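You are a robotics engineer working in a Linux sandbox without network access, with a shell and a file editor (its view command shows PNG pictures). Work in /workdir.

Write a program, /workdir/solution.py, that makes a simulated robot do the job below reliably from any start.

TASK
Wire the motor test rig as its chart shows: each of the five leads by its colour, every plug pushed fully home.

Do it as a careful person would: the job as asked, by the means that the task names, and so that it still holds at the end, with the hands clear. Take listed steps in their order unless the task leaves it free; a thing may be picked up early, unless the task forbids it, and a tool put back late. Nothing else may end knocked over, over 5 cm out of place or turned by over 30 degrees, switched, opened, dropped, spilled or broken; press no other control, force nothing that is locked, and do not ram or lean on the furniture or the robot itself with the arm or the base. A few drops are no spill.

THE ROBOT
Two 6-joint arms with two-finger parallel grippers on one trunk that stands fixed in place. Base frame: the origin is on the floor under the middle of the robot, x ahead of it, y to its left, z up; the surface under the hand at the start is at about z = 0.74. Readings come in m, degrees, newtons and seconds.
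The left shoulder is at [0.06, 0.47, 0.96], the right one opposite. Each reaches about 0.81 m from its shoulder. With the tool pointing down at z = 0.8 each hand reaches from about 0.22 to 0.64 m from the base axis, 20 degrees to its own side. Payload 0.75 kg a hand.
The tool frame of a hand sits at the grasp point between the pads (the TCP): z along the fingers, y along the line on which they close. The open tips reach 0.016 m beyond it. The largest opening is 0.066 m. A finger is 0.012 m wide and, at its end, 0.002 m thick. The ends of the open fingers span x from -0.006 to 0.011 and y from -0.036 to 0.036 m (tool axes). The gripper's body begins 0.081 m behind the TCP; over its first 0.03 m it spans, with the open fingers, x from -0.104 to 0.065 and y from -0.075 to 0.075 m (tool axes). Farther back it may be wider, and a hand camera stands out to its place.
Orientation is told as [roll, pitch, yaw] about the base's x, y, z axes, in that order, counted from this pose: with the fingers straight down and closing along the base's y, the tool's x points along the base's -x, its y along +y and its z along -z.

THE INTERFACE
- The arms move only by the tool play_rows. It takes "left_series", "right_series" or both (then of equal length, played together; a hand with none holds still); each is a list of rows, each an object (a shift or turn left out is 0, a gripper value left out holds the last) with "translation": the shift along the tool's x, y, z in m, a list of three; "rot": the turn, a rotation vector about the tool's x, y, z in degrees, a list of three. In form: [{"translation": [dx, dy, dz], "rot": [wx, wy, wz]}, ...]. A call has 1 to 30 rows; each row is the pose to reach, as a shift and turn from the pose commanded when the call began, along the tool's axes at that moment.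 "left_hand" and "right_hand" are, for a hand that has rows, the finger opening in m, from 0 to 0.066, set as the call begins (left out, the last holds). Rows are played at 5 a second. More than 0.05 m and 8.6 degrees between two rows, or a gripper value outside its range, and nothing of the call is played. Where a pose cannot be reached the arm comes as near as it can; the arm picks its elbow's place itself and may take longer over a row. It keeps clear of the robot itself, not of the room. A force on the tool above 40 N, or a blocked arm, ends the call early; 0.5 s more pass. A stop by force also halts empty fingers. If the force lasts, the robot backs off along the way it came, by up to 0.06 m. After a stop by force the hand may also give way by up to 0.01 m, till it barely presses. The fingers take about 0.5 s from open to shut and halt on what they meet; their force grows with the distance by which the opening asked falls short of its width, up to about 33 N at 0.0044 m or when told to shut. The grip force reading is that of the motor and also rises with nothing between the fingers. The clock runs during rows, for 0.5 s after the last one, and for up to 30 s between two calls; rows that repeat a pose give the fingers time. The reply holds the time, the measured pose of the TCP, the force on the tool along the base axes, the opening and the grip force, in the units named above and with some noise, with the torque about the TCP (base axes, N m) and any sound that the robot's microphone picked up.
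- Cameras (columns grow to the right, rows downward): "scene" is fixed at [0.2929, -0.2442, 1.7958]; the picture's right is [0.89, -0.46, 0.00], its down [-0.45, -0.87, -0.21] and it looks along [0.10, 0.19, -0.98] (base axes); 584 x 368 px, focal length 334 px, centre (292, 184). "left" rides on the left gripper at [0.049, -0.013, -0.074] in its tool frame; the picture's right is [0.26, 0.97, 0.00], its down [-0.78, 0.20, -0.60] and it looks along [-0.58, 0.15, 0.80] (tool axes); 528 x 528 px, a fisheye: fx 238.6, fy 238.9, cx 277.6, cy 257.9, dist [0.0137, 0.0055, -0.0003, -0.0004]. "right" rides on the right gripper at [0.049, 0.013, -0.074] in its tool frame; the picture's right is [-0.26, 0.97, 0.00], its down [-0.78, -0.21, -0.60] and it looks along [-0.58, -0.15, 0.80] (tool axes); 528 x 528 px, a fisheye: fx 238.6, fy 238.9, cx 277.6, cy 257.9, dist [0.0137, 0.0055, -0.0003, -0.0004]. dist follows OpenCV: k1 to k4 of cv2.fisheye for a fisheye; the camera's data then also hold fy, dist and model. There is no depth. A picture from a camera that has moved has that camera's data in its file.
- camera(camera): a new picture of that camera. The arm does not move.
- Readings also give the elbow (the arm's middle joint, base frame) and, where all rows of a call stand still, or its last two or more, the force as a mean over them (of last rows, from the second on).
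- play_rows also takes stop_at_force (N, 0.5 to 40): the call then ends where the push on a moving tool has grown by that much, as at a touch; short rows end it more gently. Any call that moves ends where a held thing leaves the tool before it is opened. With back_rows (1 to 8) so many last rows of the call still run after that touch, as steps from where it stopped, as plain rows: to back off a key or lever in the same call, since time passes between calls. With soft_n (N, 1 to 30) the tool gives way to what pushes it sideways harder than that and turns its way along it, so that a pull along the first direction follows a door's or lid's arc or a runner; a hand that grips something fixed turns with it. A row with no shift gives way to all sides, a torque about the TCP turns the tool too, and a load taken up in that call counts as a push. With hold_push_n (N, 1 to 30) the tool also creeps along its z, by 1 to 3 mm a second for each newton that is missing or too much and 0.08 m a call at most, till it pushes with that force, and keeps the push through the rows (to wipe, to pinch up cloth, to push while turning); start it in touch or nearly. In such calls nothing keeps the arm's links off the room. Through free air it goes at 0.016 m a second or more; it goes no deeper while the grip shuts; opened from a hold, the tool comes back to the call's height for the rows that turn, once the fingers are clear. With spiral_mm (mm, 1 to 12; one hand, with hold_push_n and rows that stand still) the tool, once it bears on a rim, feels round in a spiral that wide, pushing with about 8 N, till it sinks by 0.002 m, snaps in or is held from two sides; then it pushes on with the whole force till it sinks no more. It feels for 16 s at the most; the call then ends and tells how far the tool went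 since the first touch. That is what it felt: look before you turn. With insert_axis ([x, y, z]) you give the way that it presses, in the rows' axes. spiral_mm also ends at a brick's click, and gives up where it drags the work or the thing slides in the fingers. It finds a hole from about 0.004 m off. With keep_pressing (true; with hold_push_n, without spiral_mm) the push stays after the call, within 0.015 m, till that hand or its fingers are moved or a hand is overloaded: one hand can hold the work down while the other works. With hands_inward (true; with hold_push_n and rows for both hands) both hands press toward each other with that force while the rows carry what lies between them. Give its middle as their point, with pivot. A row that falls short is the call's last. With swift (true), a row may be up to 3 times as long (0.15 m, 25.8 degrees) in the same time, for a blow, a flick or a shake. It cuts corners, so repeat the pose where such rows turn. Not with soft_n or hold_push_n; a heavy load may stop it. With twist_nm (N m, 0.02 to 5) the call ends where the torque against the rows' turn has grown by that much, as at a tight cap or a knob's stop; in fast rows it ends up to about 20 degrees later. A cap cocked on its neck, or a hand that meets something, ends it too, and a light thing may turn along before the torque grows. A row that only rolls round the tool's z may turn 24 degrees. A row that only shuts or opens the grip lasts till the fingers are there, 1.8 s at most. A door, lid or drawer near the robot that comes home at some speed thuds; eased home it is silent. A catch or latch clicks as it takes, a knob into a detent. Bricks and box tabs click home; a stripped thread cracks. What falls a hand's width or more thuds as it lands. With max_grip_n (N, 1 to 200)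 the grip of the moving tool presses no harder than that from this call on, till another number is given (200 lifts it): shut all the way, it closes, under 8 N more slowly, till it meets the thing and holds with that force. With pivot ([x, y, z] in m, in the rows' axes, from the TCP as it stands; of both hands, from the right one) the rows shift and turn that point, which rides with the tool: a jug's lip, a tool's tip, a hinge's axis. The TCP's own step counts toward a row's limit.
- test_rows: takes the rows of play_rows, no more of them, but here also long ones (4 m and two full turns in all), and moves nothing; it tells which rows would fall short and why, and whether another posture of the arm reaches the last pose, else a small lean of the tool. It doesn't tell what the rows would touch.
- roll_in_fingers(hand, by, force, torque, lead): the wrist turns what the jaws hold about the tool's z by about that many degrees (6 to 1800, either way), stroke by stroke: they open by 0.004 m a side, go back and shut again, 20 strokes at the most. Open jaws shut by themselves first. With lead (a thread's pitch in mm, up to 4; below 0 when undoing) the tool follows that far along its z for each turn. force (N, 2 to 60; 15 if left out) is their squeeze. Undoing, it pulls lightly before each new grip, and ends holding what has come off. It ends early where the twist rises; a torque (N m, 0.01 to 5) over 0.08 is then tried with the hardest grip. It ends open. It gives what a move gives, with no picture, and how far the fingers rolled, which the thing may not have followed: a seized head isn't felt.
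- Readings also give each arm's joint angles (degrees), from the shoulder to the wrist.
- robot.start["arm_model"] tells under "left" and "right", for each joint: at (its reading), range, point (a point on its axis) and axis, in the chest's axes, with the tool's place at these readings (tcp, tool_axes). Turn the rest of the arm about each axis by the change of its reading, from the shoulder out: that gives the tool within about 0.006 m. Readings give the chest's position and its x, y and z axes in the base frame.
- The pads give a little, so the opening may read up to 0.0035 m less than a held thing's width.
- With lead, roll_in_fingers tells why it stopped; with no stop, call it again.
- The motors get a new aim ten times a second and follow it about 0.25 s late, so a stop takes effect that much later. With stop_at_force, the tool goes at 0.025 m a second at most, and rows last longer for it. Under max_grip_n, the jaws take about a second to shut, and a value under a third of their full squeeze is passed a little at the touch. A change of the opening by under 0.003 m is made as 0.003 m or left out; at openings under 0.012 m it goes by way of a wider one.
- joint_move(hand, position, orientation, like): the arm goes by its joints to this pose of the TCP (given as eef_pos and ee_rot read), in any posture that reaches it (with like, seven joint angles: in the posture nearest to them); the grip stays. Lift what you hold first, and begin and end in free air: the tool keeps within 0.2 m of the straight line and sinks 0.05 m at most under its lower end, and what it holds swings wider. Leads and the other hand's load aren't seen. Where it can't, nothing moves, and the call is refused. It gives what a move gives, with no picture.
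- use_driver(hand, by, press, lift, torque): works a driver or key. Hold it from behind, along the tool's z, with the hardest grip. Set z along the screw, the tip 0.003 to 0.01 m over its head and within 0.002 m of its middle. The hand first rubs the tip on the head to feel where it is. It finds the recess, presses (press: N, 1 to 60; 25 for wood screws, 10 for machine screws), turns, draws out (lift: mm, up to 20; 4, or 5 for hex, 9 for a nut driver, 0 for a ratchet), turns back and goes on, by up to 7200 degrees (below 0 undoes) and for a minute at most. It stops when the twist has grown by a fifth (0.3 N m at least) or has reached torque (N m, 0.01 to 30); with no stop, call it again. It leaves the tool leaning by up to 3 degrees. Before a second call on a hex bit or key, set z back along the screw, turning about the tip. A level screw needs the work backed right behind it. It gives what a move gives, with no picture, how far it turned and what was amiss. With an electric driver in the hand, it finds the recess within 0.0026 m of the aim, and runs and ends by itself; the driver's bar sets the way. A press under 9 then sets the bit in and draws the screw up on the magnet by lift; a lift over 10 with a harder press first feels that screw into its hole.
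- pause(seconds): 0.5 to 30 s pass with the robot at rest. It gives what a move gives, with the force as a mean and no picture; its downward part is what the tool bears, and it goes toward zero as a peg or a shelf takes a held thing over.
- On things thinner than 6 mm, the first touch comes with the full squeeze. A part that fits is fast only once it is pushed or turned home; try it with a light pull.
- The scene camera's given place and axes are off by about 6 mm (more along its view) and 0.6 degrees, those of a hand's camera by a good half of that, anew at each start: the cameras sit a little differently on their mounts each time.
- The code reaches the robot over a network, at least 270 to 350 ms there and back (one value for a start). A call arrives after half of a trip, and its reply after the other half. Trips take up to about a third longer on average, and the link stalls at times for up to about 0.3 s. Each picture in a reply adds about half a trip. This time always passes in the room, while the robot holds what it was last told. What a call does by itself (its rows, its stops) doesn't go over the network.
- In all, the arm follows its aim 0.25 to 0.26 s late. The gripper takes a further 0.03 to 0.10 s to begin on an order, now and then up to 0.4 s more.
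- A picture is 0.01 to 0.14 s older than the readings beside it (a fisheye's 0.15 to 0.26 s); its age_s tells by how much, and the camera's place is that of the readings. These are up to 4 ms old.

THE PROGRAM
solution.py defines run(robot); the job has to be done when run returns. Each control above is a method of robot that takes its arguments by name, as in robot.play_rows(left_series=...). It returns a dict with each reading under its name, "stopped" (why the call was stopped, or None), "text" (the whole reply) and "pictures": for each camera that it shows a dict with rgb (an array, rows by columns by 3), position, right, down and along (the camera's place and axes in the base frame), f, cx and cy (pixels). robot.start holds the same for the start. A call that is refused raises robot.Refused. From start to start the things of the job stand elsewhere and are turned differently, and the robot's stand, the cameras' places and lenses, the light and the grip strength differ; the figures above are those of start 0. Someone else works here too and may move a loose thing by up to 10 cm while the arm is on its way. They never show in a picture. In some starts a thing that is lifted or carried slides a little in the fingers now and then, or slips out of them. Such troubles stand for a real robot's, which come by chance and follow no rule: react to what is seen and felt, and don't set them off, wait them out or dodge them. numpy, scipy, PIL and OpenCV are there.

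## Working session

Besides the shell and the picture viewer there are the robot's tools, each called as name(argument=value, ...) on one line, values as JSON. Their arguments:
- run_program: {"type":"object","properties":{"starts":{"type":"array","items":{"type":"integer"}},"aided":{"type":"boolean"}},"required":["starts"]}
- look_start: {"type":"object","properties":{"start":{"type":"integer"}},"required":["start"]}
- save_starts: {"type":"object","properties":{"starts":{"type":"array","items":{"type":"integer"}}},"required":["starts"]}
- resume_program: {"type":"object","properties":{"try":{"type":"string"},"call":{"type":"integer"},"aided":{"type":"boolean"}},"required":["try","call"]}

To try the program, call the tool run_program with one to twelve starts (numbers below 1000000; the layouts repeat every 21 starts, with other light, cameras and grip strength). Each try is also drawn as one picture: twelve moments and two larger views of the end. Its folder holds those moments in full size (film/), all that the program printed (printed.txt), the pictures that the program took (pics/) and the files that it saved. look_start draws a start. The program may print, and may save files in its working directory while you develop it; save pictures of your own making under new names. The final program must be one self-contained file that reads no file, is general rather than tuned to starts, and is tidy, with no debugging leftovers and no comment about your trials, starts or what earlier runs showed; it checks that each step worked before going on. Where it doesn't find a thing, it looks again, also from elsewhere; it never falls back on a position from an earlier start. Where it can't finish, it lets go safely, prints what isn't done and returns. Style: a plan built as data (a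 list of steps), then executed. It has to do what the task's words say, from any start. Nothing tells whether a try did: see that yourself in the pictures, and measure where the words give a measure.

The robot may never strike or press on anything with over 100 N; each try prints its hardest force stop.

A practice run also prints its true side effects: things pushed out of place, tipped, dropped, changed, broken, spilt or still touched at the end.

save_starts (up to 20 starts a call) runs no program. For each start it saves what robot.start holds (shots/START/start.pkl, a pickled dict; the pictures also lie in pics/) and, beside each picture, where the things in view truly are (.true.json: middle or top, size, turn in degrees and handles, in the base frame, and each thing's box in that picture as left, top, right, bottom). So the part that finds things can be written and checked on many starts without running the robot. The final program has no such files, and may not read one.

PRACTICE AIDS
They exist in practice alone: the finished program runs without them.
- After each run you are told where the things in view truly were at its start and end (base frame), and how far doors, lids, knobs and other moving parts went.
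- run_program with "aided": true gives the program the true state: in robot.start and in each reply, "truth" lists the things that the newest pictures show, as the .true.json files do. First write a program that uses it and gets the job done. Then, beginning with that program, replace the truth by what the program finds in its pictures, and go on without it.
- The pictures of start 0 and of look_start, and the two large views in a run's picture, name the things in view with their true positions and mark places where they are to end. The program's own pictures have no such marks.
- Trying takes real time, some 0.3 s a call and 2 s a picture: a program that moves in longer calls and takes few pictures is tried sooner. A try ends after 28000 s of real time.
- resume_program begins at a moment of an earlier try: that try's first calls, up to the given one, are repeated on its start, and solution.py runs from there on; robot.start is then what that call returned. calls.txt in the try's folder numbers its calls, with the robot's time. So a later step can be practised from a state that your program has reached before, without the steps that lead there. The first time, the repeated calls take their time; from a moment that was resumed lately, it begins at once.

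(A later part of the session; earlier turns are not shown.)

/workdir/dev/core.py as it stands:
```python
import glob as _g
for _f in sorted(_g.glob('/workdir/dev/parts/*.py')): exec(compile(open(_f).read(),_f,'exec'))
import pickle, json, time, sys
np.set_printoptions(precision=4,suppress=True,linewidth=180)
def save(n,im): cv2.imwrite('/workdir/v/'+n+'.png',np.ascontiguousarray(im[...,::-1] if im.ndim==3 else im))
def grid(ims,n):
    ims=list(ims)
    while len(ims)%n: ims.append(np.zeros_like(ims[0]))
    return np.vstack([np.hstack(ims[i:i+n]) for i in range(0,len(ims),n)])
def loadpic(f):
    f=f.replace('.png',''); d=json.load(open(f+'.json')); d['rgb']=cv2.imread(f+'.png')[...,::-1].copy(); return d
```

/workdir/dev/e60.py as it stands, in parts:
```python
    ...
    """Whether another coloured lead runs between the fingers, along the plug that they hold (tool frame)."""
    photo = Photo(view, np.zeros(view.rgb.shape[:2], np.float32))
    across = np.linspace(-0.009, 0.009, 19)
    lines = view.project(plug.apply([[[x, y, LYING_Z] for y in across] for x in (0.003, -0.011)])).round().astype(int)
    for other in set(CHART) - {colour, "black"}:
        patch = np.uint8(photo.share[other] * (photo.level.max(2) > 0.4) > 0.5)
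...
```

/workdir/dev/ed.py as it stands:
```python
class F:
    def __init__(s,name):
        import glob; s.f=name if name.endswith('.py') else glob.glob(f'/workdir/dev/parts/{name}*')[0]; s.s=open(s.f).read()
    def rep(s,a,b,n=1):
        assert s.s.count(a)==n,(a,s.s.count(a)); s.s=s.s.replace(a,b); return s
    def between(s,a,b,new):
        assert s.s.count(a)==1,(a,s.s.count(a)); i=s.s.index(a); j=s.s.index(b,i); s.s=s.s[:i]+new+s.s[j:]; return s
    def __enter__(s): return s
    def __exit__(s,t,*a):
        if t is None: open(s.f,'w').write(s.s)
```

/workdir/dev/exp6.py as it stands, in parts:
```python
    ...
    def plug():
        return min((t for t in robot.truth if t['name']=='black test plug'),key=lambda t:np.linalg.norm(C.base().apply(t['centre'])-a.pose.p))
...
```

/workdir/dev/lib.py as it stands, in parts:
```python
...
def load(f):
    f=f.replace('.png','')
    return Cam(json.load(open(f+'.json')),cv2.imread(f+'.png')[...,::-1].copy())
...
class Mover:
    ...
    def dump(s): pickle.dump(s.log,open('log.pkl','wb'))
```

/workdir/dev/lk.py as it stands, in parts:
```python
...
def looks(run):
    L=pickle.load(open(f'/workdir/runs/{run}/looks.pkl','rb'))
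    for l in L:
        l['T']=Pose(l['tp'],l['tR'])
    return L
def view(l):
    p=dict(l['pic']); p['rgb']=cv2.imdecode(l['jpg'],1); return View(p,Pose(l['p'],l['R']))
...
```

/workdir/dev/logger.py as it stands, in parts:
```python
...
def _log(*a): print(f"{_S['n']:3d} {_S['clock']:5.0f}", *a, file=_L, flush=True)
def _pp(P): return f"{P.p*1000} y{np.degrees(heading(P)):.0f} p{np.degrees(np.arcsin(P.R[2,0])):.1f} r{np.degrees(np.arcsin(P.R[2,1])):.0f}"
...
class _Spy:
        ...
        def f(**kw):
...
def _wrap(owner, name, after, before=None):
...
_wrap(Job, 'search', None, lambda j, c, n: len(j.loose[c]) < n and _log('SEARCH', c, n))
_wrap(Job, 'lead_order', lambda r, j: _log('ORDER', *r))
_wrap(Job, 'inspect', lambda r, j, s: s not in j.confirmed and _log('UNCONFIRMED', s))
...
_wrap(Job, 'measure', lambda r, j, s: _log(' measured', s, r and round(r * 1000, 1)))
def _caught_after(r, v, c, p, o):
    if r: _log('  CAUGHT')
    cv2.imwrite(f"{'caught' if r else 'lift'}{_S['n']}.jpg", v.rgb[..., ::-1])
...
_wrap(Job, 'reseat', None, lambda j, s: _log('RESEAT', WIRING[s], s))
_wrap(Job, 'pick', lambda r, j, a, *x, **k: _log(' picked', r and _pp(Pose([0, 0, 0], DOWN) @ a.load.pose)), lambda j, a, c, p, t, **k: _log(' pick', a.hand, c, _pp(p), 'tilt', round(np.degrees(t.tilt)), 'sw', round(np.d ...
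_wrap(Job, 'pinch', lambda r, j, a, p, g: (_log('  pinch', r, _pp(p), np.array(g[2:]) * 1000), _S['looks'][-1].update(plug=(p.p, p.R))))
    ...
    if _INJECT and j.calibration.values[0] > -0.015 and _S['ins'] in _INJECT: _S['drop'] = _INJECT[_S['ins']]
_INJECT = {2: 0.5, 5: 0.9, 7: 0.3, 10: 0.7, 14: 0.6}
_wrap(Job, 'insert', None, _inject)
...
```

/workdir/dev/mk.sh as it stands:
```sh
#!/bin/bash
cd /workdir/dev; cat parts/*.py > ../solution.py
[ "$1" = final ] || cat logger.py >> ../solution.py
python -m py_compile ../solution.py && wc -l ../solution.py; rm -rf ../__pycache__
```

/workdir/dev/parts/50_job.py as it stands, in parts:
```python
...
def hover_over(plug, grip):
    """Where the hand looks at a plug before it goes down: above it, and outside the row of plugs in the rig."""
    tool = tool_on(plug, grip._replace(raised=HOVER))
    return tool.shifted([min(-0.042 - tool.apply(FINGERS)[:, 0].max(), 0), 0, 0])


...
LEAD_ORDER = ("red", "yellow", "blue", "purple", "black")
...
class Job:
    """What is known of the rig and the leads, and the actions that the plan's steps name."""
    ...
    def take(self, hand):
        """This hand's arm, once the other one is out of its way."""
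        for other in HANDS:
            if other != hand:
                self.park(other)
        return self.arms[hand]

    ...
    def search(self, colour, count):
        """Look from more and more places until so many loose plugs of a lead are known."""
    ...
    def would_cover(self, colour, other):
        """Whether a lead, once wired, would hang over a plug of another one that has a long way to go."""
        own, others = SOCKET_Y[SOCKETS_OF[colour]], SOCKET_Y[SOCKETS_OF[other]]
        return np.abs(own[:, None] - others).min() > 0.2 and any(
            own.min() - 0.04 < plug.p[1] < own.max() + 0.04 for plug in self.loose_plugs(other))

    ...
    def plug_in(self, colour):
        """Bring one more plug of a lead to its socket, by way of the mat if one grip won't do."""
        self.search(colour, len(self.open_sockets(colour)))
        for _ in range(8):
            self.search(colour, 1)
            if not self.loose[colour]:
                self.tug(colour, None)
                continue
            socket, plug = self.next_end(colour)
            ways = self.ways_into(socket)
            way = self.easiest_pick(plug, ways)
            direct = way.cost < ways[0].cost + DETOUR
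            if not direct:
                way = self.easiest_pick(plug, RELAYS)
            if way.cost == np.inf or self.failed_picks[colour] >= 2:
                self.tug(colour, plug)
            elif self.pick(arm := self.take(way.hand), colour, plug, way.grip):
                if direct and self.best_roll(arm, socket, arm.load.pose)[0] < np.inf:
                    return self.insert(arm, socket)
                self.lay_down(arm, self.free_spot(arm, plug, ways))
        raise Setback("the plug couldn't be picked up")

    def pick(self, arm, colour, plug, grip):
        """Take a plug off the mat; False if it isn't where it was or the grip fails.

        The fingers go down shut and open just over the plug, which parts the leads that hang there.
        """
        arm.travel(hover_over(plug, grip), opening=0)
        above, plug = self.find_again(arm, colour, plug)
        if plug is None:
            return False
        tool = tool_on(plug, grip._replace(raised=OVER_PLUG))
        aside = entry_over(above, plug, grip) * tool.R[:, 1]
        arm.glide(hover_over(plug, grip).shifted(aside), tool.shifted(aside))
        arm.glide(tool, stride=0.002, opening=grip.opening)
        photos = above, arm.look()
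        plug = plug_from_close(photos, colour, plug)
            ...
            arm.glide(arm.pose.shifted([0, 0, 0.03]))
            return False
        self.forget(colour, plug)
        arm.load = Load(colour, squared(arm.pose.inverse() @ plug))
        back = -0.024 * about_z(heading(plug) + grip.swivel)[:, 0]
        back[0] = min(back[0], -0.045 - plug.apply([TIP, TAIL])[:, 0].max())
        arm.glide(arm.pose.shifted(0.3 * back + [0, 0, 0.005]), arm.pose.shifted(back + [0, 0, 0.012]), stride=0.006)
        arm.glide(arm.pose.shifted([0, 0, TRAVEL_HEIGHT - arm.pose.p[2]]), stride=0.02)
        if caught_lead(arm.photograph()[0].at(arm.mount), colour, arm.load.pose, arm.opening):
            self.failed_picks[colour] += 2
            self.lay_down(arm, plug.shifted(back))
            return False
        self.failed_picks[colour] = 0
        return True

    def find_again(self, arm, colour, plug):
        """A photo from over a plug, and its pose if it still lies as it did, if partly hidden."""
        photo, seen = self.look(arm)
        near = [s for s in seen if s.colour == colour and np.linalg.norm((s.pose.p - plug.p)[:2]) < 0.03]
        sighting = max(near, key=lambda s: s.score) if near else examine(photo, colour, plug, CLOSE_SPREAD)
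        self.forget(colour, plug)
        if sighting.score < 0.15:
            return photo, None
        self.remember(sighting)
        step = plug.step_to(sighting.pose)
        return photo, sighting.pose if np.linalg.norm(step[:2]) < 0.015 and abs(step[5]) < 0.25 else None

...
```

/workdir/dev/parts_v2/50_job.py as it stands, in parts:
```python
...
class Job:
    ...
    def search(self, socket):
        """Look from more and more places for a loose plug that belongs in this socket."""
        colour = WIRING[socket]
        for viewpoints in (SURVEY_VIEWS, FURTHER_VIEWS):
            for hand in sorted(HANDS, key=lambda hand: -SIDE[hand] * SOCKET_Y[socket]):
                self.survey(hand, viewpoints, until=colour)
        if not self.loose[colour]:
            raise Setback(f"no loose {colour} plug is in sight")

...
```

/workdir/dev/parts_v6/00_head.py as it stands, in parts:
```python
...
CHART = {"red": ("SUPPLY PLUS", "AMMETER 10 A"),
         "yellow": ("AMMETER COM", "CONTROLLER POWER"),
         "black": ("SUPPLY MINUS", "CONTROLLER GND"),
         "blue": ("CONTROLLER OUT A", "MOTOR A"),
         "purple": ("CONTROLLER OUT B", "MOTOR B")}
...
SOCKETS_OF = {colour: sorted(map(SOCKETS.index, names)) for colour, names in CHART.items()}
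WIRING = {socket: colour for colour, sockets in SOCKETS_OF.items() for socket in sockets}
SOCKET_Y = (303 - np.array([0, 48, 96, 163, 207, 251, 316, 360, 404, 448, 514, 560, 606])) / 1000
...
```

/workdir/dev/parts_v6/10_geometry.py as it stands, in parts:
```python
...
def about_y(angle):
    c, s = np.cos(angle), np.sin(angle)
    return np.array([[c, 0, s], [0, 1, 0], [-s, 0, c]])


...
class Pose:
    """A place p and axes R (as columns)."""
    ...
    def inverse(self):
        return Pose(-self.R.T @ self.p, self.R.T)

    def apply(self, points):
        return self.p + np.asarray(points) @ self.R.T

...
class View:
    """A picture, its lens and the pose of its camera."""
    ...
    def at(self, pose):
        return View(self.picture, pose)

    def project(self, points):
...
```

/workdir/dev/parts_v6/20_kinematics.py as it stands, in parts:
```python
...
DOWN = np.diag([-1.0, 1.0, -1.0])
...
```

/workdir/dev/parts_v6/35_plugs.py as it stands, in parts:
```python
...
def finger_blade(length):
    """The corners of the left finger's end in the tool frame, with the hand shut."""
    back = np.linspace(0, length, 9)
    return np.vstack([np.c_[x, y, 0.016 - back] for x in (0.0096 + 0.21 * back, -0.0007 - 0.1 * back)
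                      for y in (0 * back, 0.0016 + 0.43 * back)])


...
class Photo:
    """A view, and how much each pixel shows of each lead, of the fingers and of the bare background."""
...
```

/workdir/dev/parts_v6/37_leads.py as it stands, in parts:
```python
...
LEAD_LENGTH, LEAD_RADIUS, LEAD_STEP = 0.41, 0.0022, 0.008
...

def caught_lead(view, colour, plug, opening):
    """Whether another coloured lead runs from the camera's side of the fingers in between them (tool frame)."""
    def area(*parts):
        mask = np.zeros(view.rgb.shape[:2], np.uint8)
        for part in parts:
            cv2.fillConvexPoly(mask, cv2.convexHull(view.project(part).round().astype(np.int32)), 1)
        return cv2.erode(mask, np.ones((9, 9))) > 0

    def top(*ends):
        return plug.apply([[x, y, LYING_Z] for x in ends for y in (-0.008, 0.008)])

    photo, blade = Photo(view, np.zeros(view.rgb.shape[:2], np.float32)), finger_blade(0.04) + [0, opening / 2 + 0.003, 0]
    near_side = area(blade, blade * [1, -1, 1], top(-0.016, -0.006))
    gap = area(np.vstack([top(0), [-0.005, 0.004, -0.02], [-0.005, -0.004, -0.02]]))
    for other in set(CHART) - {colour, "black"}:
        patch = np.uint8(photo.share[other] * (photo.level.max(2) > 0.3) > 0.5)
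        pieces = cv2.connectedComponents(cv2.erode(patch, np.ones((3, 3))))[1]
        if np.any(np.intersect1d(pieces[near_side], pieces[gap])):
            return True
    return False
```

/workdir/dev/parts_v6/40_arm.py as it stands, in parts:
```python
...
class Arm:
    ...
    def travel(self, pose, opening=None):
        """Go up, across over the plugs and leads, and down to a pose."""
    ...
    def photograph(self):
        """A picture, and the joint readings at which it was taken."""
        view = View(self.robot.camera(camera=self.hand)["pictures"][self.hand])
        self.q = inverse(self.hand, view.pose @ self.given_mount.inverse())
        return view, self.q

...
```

View /workdir/v/a.png

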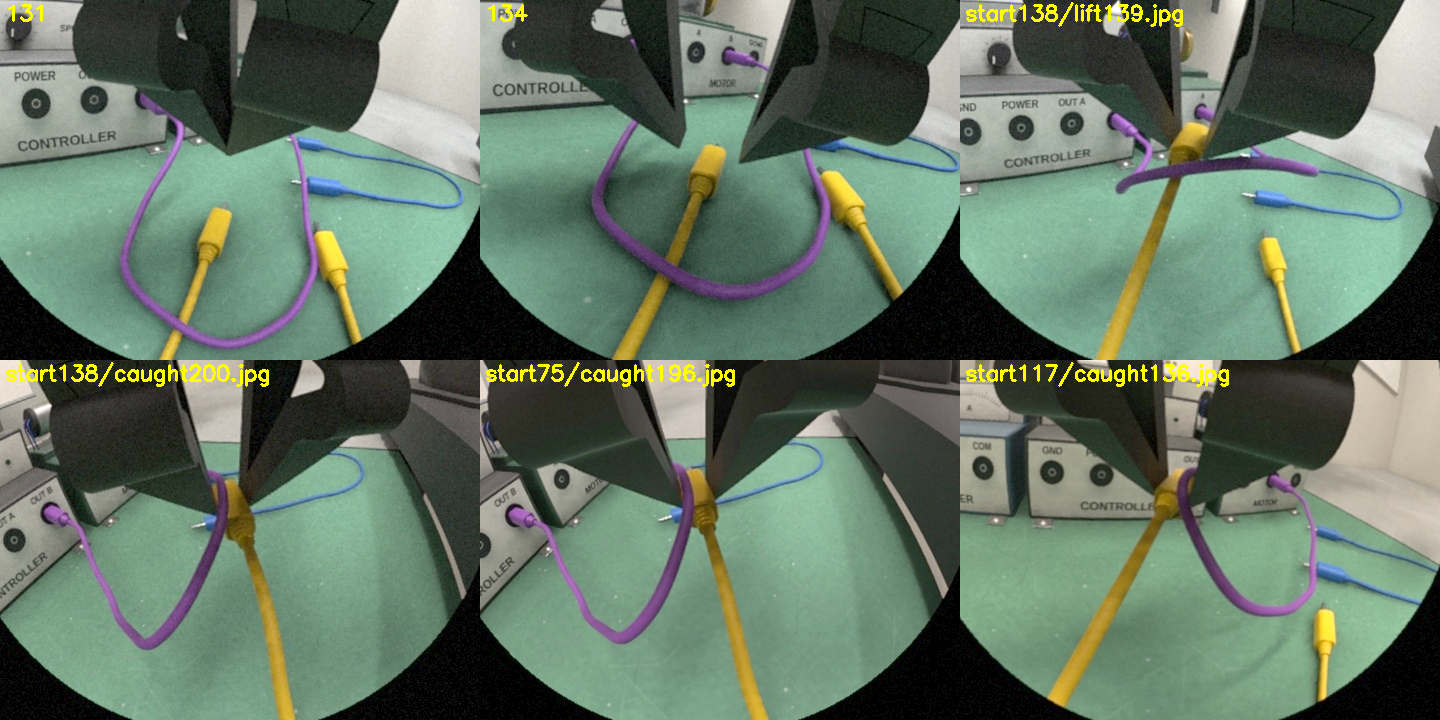

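```bash
cd /workdir/dev; cat > t58.py <<'E'
from lk import *
import glob,re,os
D=[]
for r in sorted(glob.glob('/workdir/runs/016_*')+glob.glob('/workdir/runs/018_*')):
    run=r.split('/')[-1]; L=looks(run); lines=open(r+'/log.txt').read().split('\n'); seated=set()
    mount={}; pic={}
    for l in L: mount[l['hand']]=l['T'].inverse()@Pose(l['p'],l['R']); pic[l['hand']]=l['pic']
    for i,s in enumerate(lines):
        m=re.match(r' *(\d+) +\d+ +pick (\w+) (\w+)',s)
        if m: hand,colour=m[2],m[3]
        m=re.match(r' *(\d+) +\d+ +grip 0 ([\d.]+)',s)
        if m: opening=float(m[2])
        m=re.match(r' *(\d+) +\d+ +insert (\d+)',s)
        if m: sock=int(m[2])
        if 'inserted' in s: seated.add(sock)
        m=re.match(r' *(\d+) +\d+ +picked \[(.*)\] y-?\d+ p(-?[\d.]+)',s)
        if m:
            n=int(m[1]); f=f'{r}/lift{n}.jpg'
            if not os.path.exists(f): continue
            P=Pose([0,0,0],DOWN).inverse()@Pose(np.array(m[2].split(),float)/1000,about_y(-np.radians(float(m[3]))))
            nx=re.search(r'insert (\d+)',lines[i+1]); j=i+1
            while j<len(lines)-1 and 'PLUG_IN' not in lines[j]: j+=1
            seg='\n'.join(lines[i:j])
            D.append(dict(run=run,n=n,f=f,hand=hand,colour=colour,opening=opening,plug=(P.p,P.R),mount=(mount[hand].p,mount[hand].R),pic=pic[hand],socket=int(nx[1]) if nx else None,seated=set(seated),
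                          fails=seg.count('probe False'),stop='passed its limit' in seg))
pickle.dump(D,open('lifts.pkl','wb')); print(len(D))
E
python t58.py; cat > t59.py <<'E'
from lk import *
D=pickle.load(open('lifts.pkl','rb')); out=[]
for d in D:
    p=dict(d['pic']); p['rgb']=cv2.imread(d['f'])[...,::-1].copy(); v=View(p,Pose(*d['mount'])); plug=Pose(*d['plug'])
    photo=Photo(v,np.zeros((528,528),np.float32))
    mask=np.zeros((528,528),np.uint8)
    cv2.fillConvexPoly(mask,cv2.convexHull(v.project(plug.apply([[x,y*w,z] for x,w,z in ((-0.004,0.005,0.006),(-0.05,0.012,0)) for y in (-1,1)])).round().astype(np.int32)),1)
    for o in set(CHART)-{d['colour'],'black'}:
        if not d['seated'].issuperset(SOCKETS_OF[o]): continue
        patch=np.uint8(photo.share[o]*(photo.level.max(2)>0.3)>0.5)
        th=(cv2.distanceTransform(patch,cv2.DIST_L2,5)*mask).max()
        need=np.hypot(SOCKET_Y[SOCKETS_OF[o]]-SOCKET_Y[d['socket']],0.06).sum() if d['socket'] is not None else 0
        if th>2.5:
            im=(255*(v.rgb/200).clip(0,1)**0.7).astype(np.uint8); im[cv2.morphologyEx(mask,cv2.MORPH_GRADIENT,np.ones((2,2)))>0]=255
            im=cv2.resize(im[::-1,::-1][228:,74:434],None,fx=.72,fy=.72,interpolation=cv2.INTER_AREA); cv2.putText(im,f"{d['run'][9:]}:{d['n']} {o[:3]} {th:.1f} {need:.2f} f{d['fails']}{'S'*d['stop']}",(3,15),0,0.5,(255,255,0),2)
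            out.append((need,th,im))
print(len(out), sum(o[0]>0.34 for o in out), np.sort([round(o[1],1) for o in out]))
out=[o for o in out if o[0]>0.33]; out.sort(key=lambda o:-o[1]); save('a',grid([o[2] for o in out[:30]],6))
E
python t59.py
```

```text
282
70 30 [ 2.8  2.8  2.8  2.8  2.8  2.8  2.8  3.   3.   3.   3.   3.   3.   3.   3.   3.   3.2  3.2  3.6  3.6  3.6  3.6  3.6  3.6  3.6  3.6  3.6  3.6  3.6  4.   4.   4.   4.   4.2  4.2
  4.2  4.2  4.2  4.2  4.4  5.   5.   5.   5.   5.   5.   5.2  5.4  5.8  5.8  6.   6.   6.   6.4  6.4  6.6  6.6  7.   7.2  7.2  7.4  7.6  7.8  8.   8.   8.4  8.4  9.8 11.  11.2]
```

View /workdir/v/a.png

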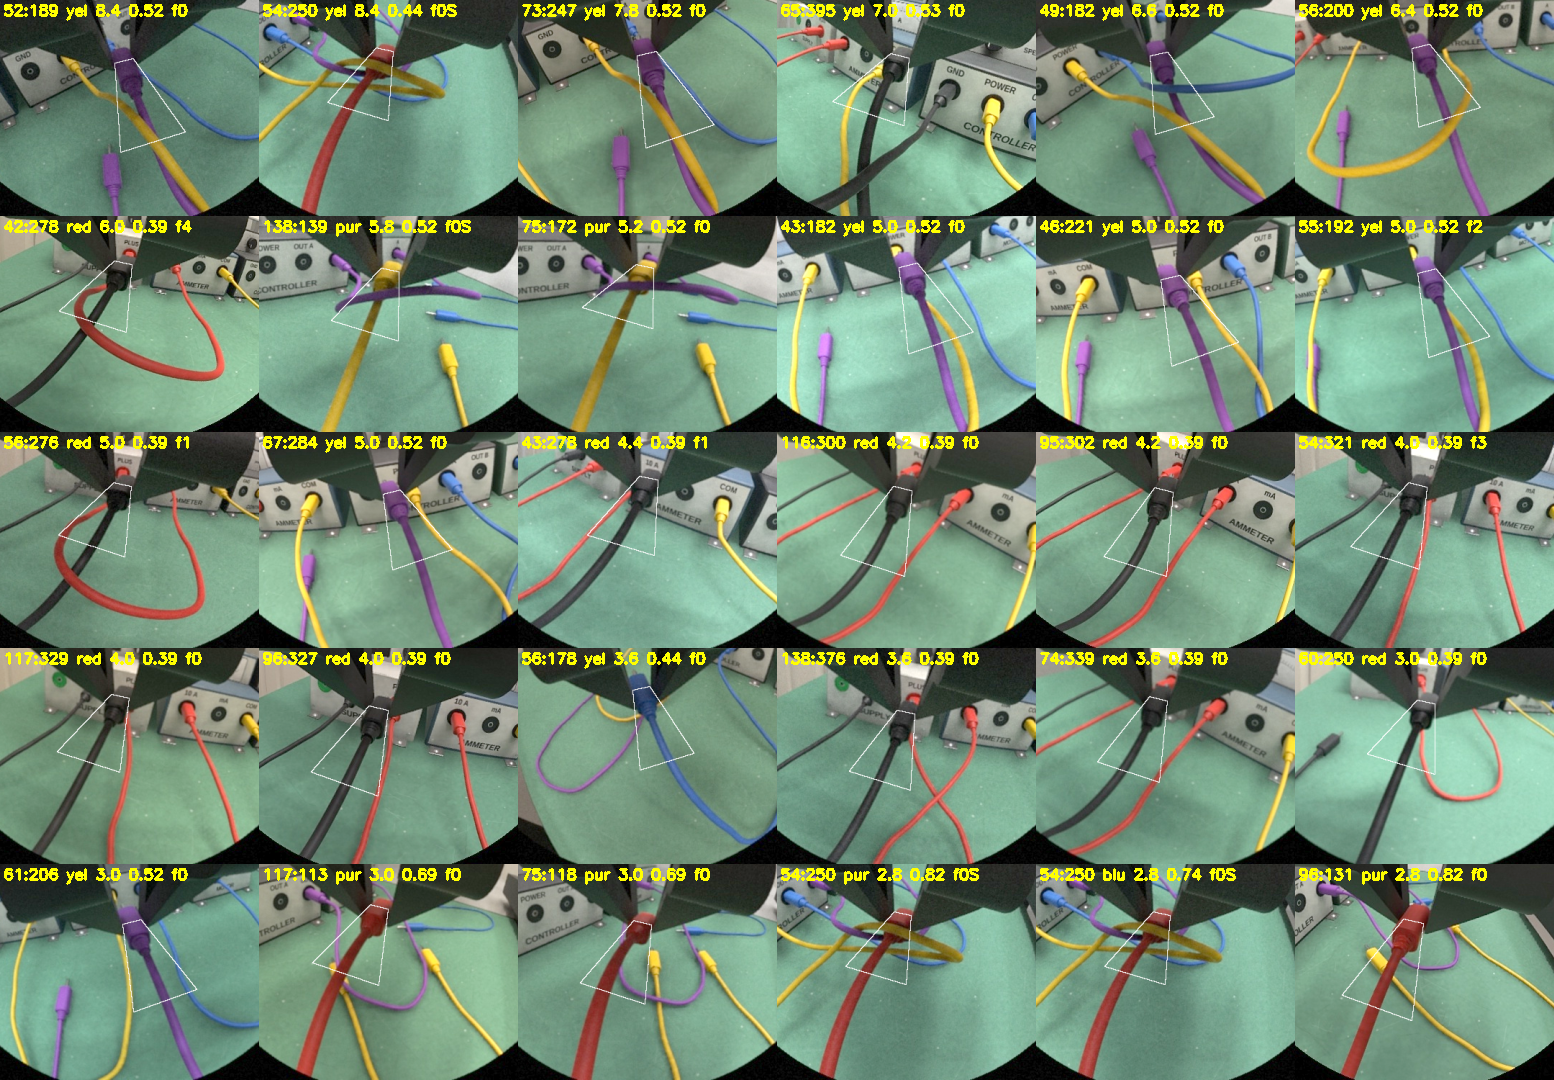

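```bash
cd /workdir/dev; python - <<'E'
from ed import F
with F('t58.py') as f:
    f.rep("""        m=re.match(r' *(\\d+) +\\d+ +insert (\\d+)',s)
""","""        m=re.match(r' *(\\d+) +\\d+ +pinch True \\[(.*?)\\] y(-?\\d+)',s)
        if m: py=float(m[2].split()[1])/1000; hd=float(m[3])
        m=re.match(r' *(\\d+) +\\d+ +insert (\\d+)',s)
""")
    f.rep("fails=seg","py=py,hd=hd,fails=seg")
with F('37') as f:
    f.between('def caught_lead','    def area','''def caught_lead(view, colour, plug, opening, nooses):
    """Whether another coloured lead is hooked on the hand; the view and the plug are in the tool frame.

    Any lead is if it runs from the camera's side of the fingers in between them, and one of the
    nooses already if it hangs over the plug's tail.
    """
''')
    f.rep('''    photo, blade = Photo(view, np.zeros(view.rgb.shape[:2], np.float32)), finger_blade(0.04) + [0, opening / 2 + 0.003, 0]
    near_side = area(blade, blade * [1, -1, 1], top(-0.016, -0.006))
''','''    photo = Photo(view, np.zeros(view.rgb.shape[:2], np.float32))
    blade = finger_blade(0.04) + [0, opening / 2 + 0.003, 0]
    near_side, tail = area(blade, blade * [1, -1, 1], top(-0.016, -0.006)), area(top(-0.035, -0.003))
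''')
    f.rep('''        if np.any(np.intersect1d(pieces[near_side], pieces[gap])):
            return True
''','''        if np.any(np.intersect1d(pieces[near_side], pieces[gap])):
            return True
        if other in nooses and cv2.distanceTransform(patch, cv2.DIST_L2, 5)[tail].max() > 4.3:
            return True
''')
E
python t58.py; cat > t59.py <<'E'
from lk import *
D=pickle.load(open('lifts.pkl','rb')); out=[]
for d in D:
    if d['socket'] is None: continue
    back=np.sin(np.radians(d['hd']))*(SOCKET_Y[d['socket']]-d['py'])
    if back>-0.03: continue
    p=dict(d['pic']); p['rgb']=cv2.imread(d['f'])[...,::-1].copy(); v=View(p,Pose(*d['mount'])); plug=Pose(*d['plug'])
    wired=[o for o in CHART if d['seated'].issuperset(SOCKETS_OF[o])]
    c=caught_lead(v,d['colour'],plug,d['opening'],wired); c0=caught_lead(v,d['colour'],plug,d['opening'],[])
    if wired:
        im=(255*(v.rgb/200).clip(0,1)**0.7).astype(np.uint8)
        im=cv2.resize(im[::-1,::-1][228:,74:434],None,fx=.6,fy=.6,interpolation=cv2.INTER_AREA); cv2.putText(im,f"{d['run'][9:]}:{d['n']} {back:.2f} {c:d}{c0:d} f{d['fails']}{'S'*d['stop']}",(3,15),0,0.5,(255,255,0),2)
        out.append((back-c,im))
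print(len(out)); out.sort(key=lambda o:o[0]); save('a',grid([o[1] for o in out[:35]],7))
E
python t59.py
```

```text
282
98
```

View /workdir/v/a.png

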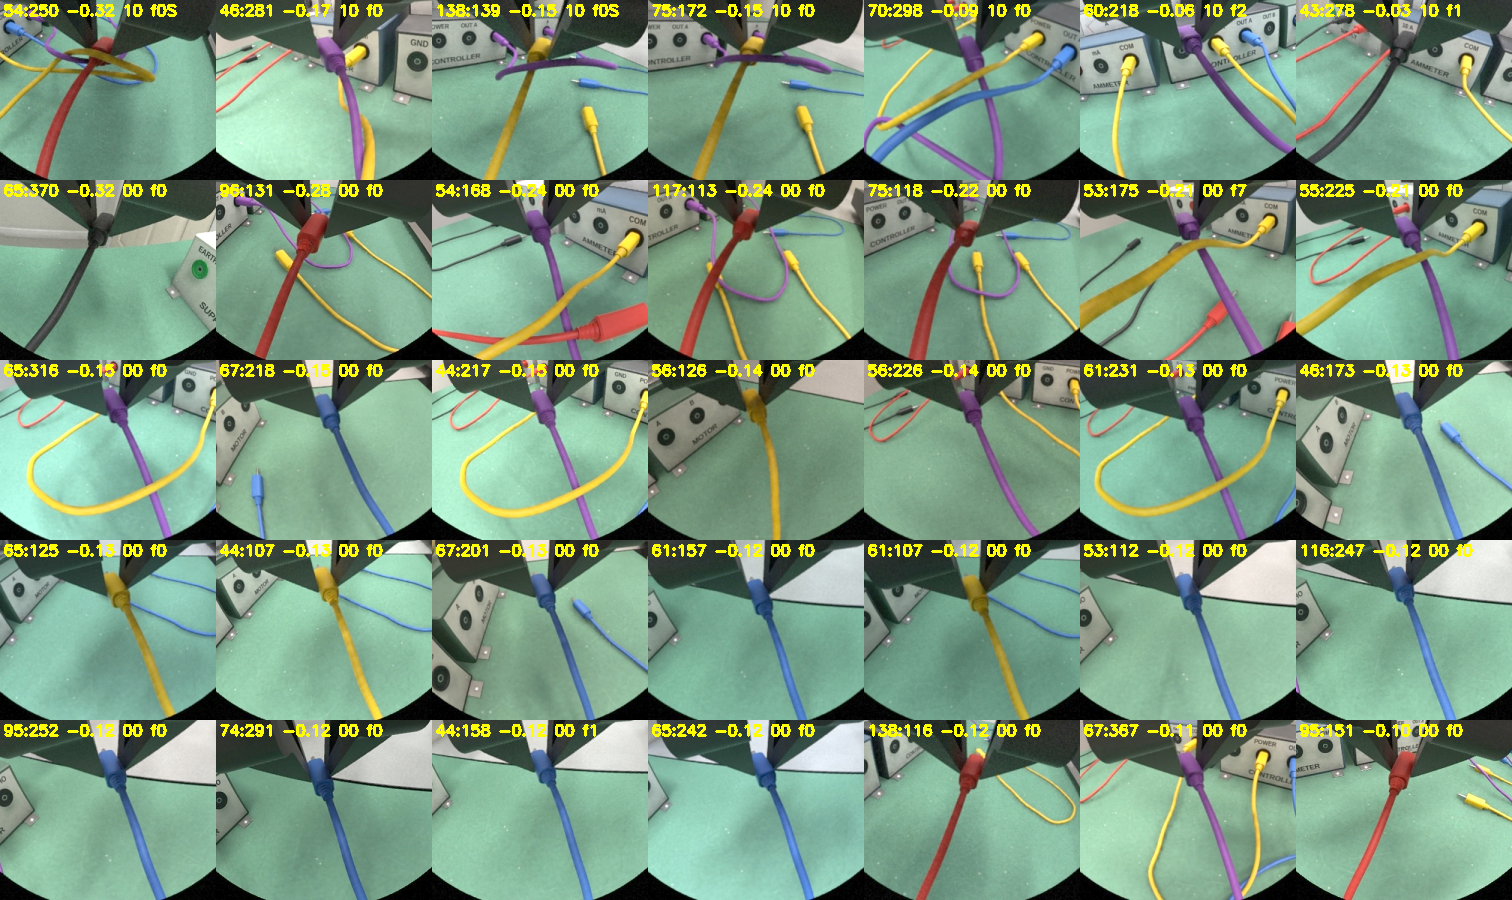

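```bash
cd /workdir/dev; python - <<'E'
from ed import F
with F('50') as f:
    f.rep("self.pick(arm := self.take(way.hand), colour, plug, way.grip)","self.pick(arm := self.take(way.hand), socket, plug, way.grip)")
    f.rep('''    def pick(self, arm, colour, plug, grip):
        """Take a plug off the mat; False if it isn't where it was or the grip fails.
''','''    def pick(self, arm, socket, plug, grip):
        """Take the plug for a socket off the mat; False if it isn't where it was or the grip fails.
''')
    f.rep('''        arm.travel(hover_over(plug, grip), opening=0)
''','''        colour = WIRING[socket]
        arm.travel(hover_over(plug, grip), opening=0)
''')
    f.rep('''        if caught_lead(arm.photograph()[0].at(arm.mount), colour, arm.load.pose, arm.opening):
''','''        view = arm.photograph()[0].at(arm.mount)
        if caught_lead(view, colour, arm.load.pose, arm.opening, self.nooses(plug, socket)):
''')
    f.rep('''    def find_again(self''','''    def nooses(self, plug, socket):
        """The wired leads whose loops would pull tight round the fingers as a plug goes tail first to a socket."""
        tail_first = plug.R[1, 0] * (SOCKET_Y[socket] - plug.p[1]) < -0.1
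        return [colour for colour, ends in SOCKETS_OF.items() if tail_first and self.seated.issuperset(ends)
                and np.abs(SOCKET_Y[ends] - SOCKET_Y[socket]).sum() > LEAD_LENGTH - 0.03]

    def find_again(self''')
with F('logger.py') as f:
    f.rep("_log(' pick', a.hand, c, _pp(p)","_log(' pick', a.hand, WIRING[c], _pp(p)")
    f.rep("def _caught_after(r, v, c, p, o):\n    if r: _log('  CAUGHT')","def _caught_after(r, v, c, p, o, n):\n    if r: _log('  CAUGHT', *n)")
    f.rep("_INJECT = {2: 0.5, 5: 0.9, 7: 0.3, 10: 0.7, 14: 0.6}","_INJECT = {}")
    f.rep("_wrap(Job, 'lead_order',","""_new_order = Job.lead_order
def _order(self):
    if int(self.arms['left'].robot.start['pictures']['scene']['rgb'].astype(int).sum()) % 3 == 0: return _new_order(self)
    colours = [c for c in LEAD_ORDER if not self.seated.issuperset(SOCKETS_OF[c])]
    return sorted(colours, key=lambda c: max(k + 0.5 * (other != c) for k, other in enumerate(colours) if other == c or self.would_cover(c, other)))
Job.lead_order = _order
_wrap(Job, 'lead_order',""")
E
./mk.sh; python -c "print([12+21*k for k in range(7,19)])"
```

```text
1829 ../solution.py
[159, 180, 201, 222, 243, 264, 285, 306, 327, 348, 369, 390]
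```

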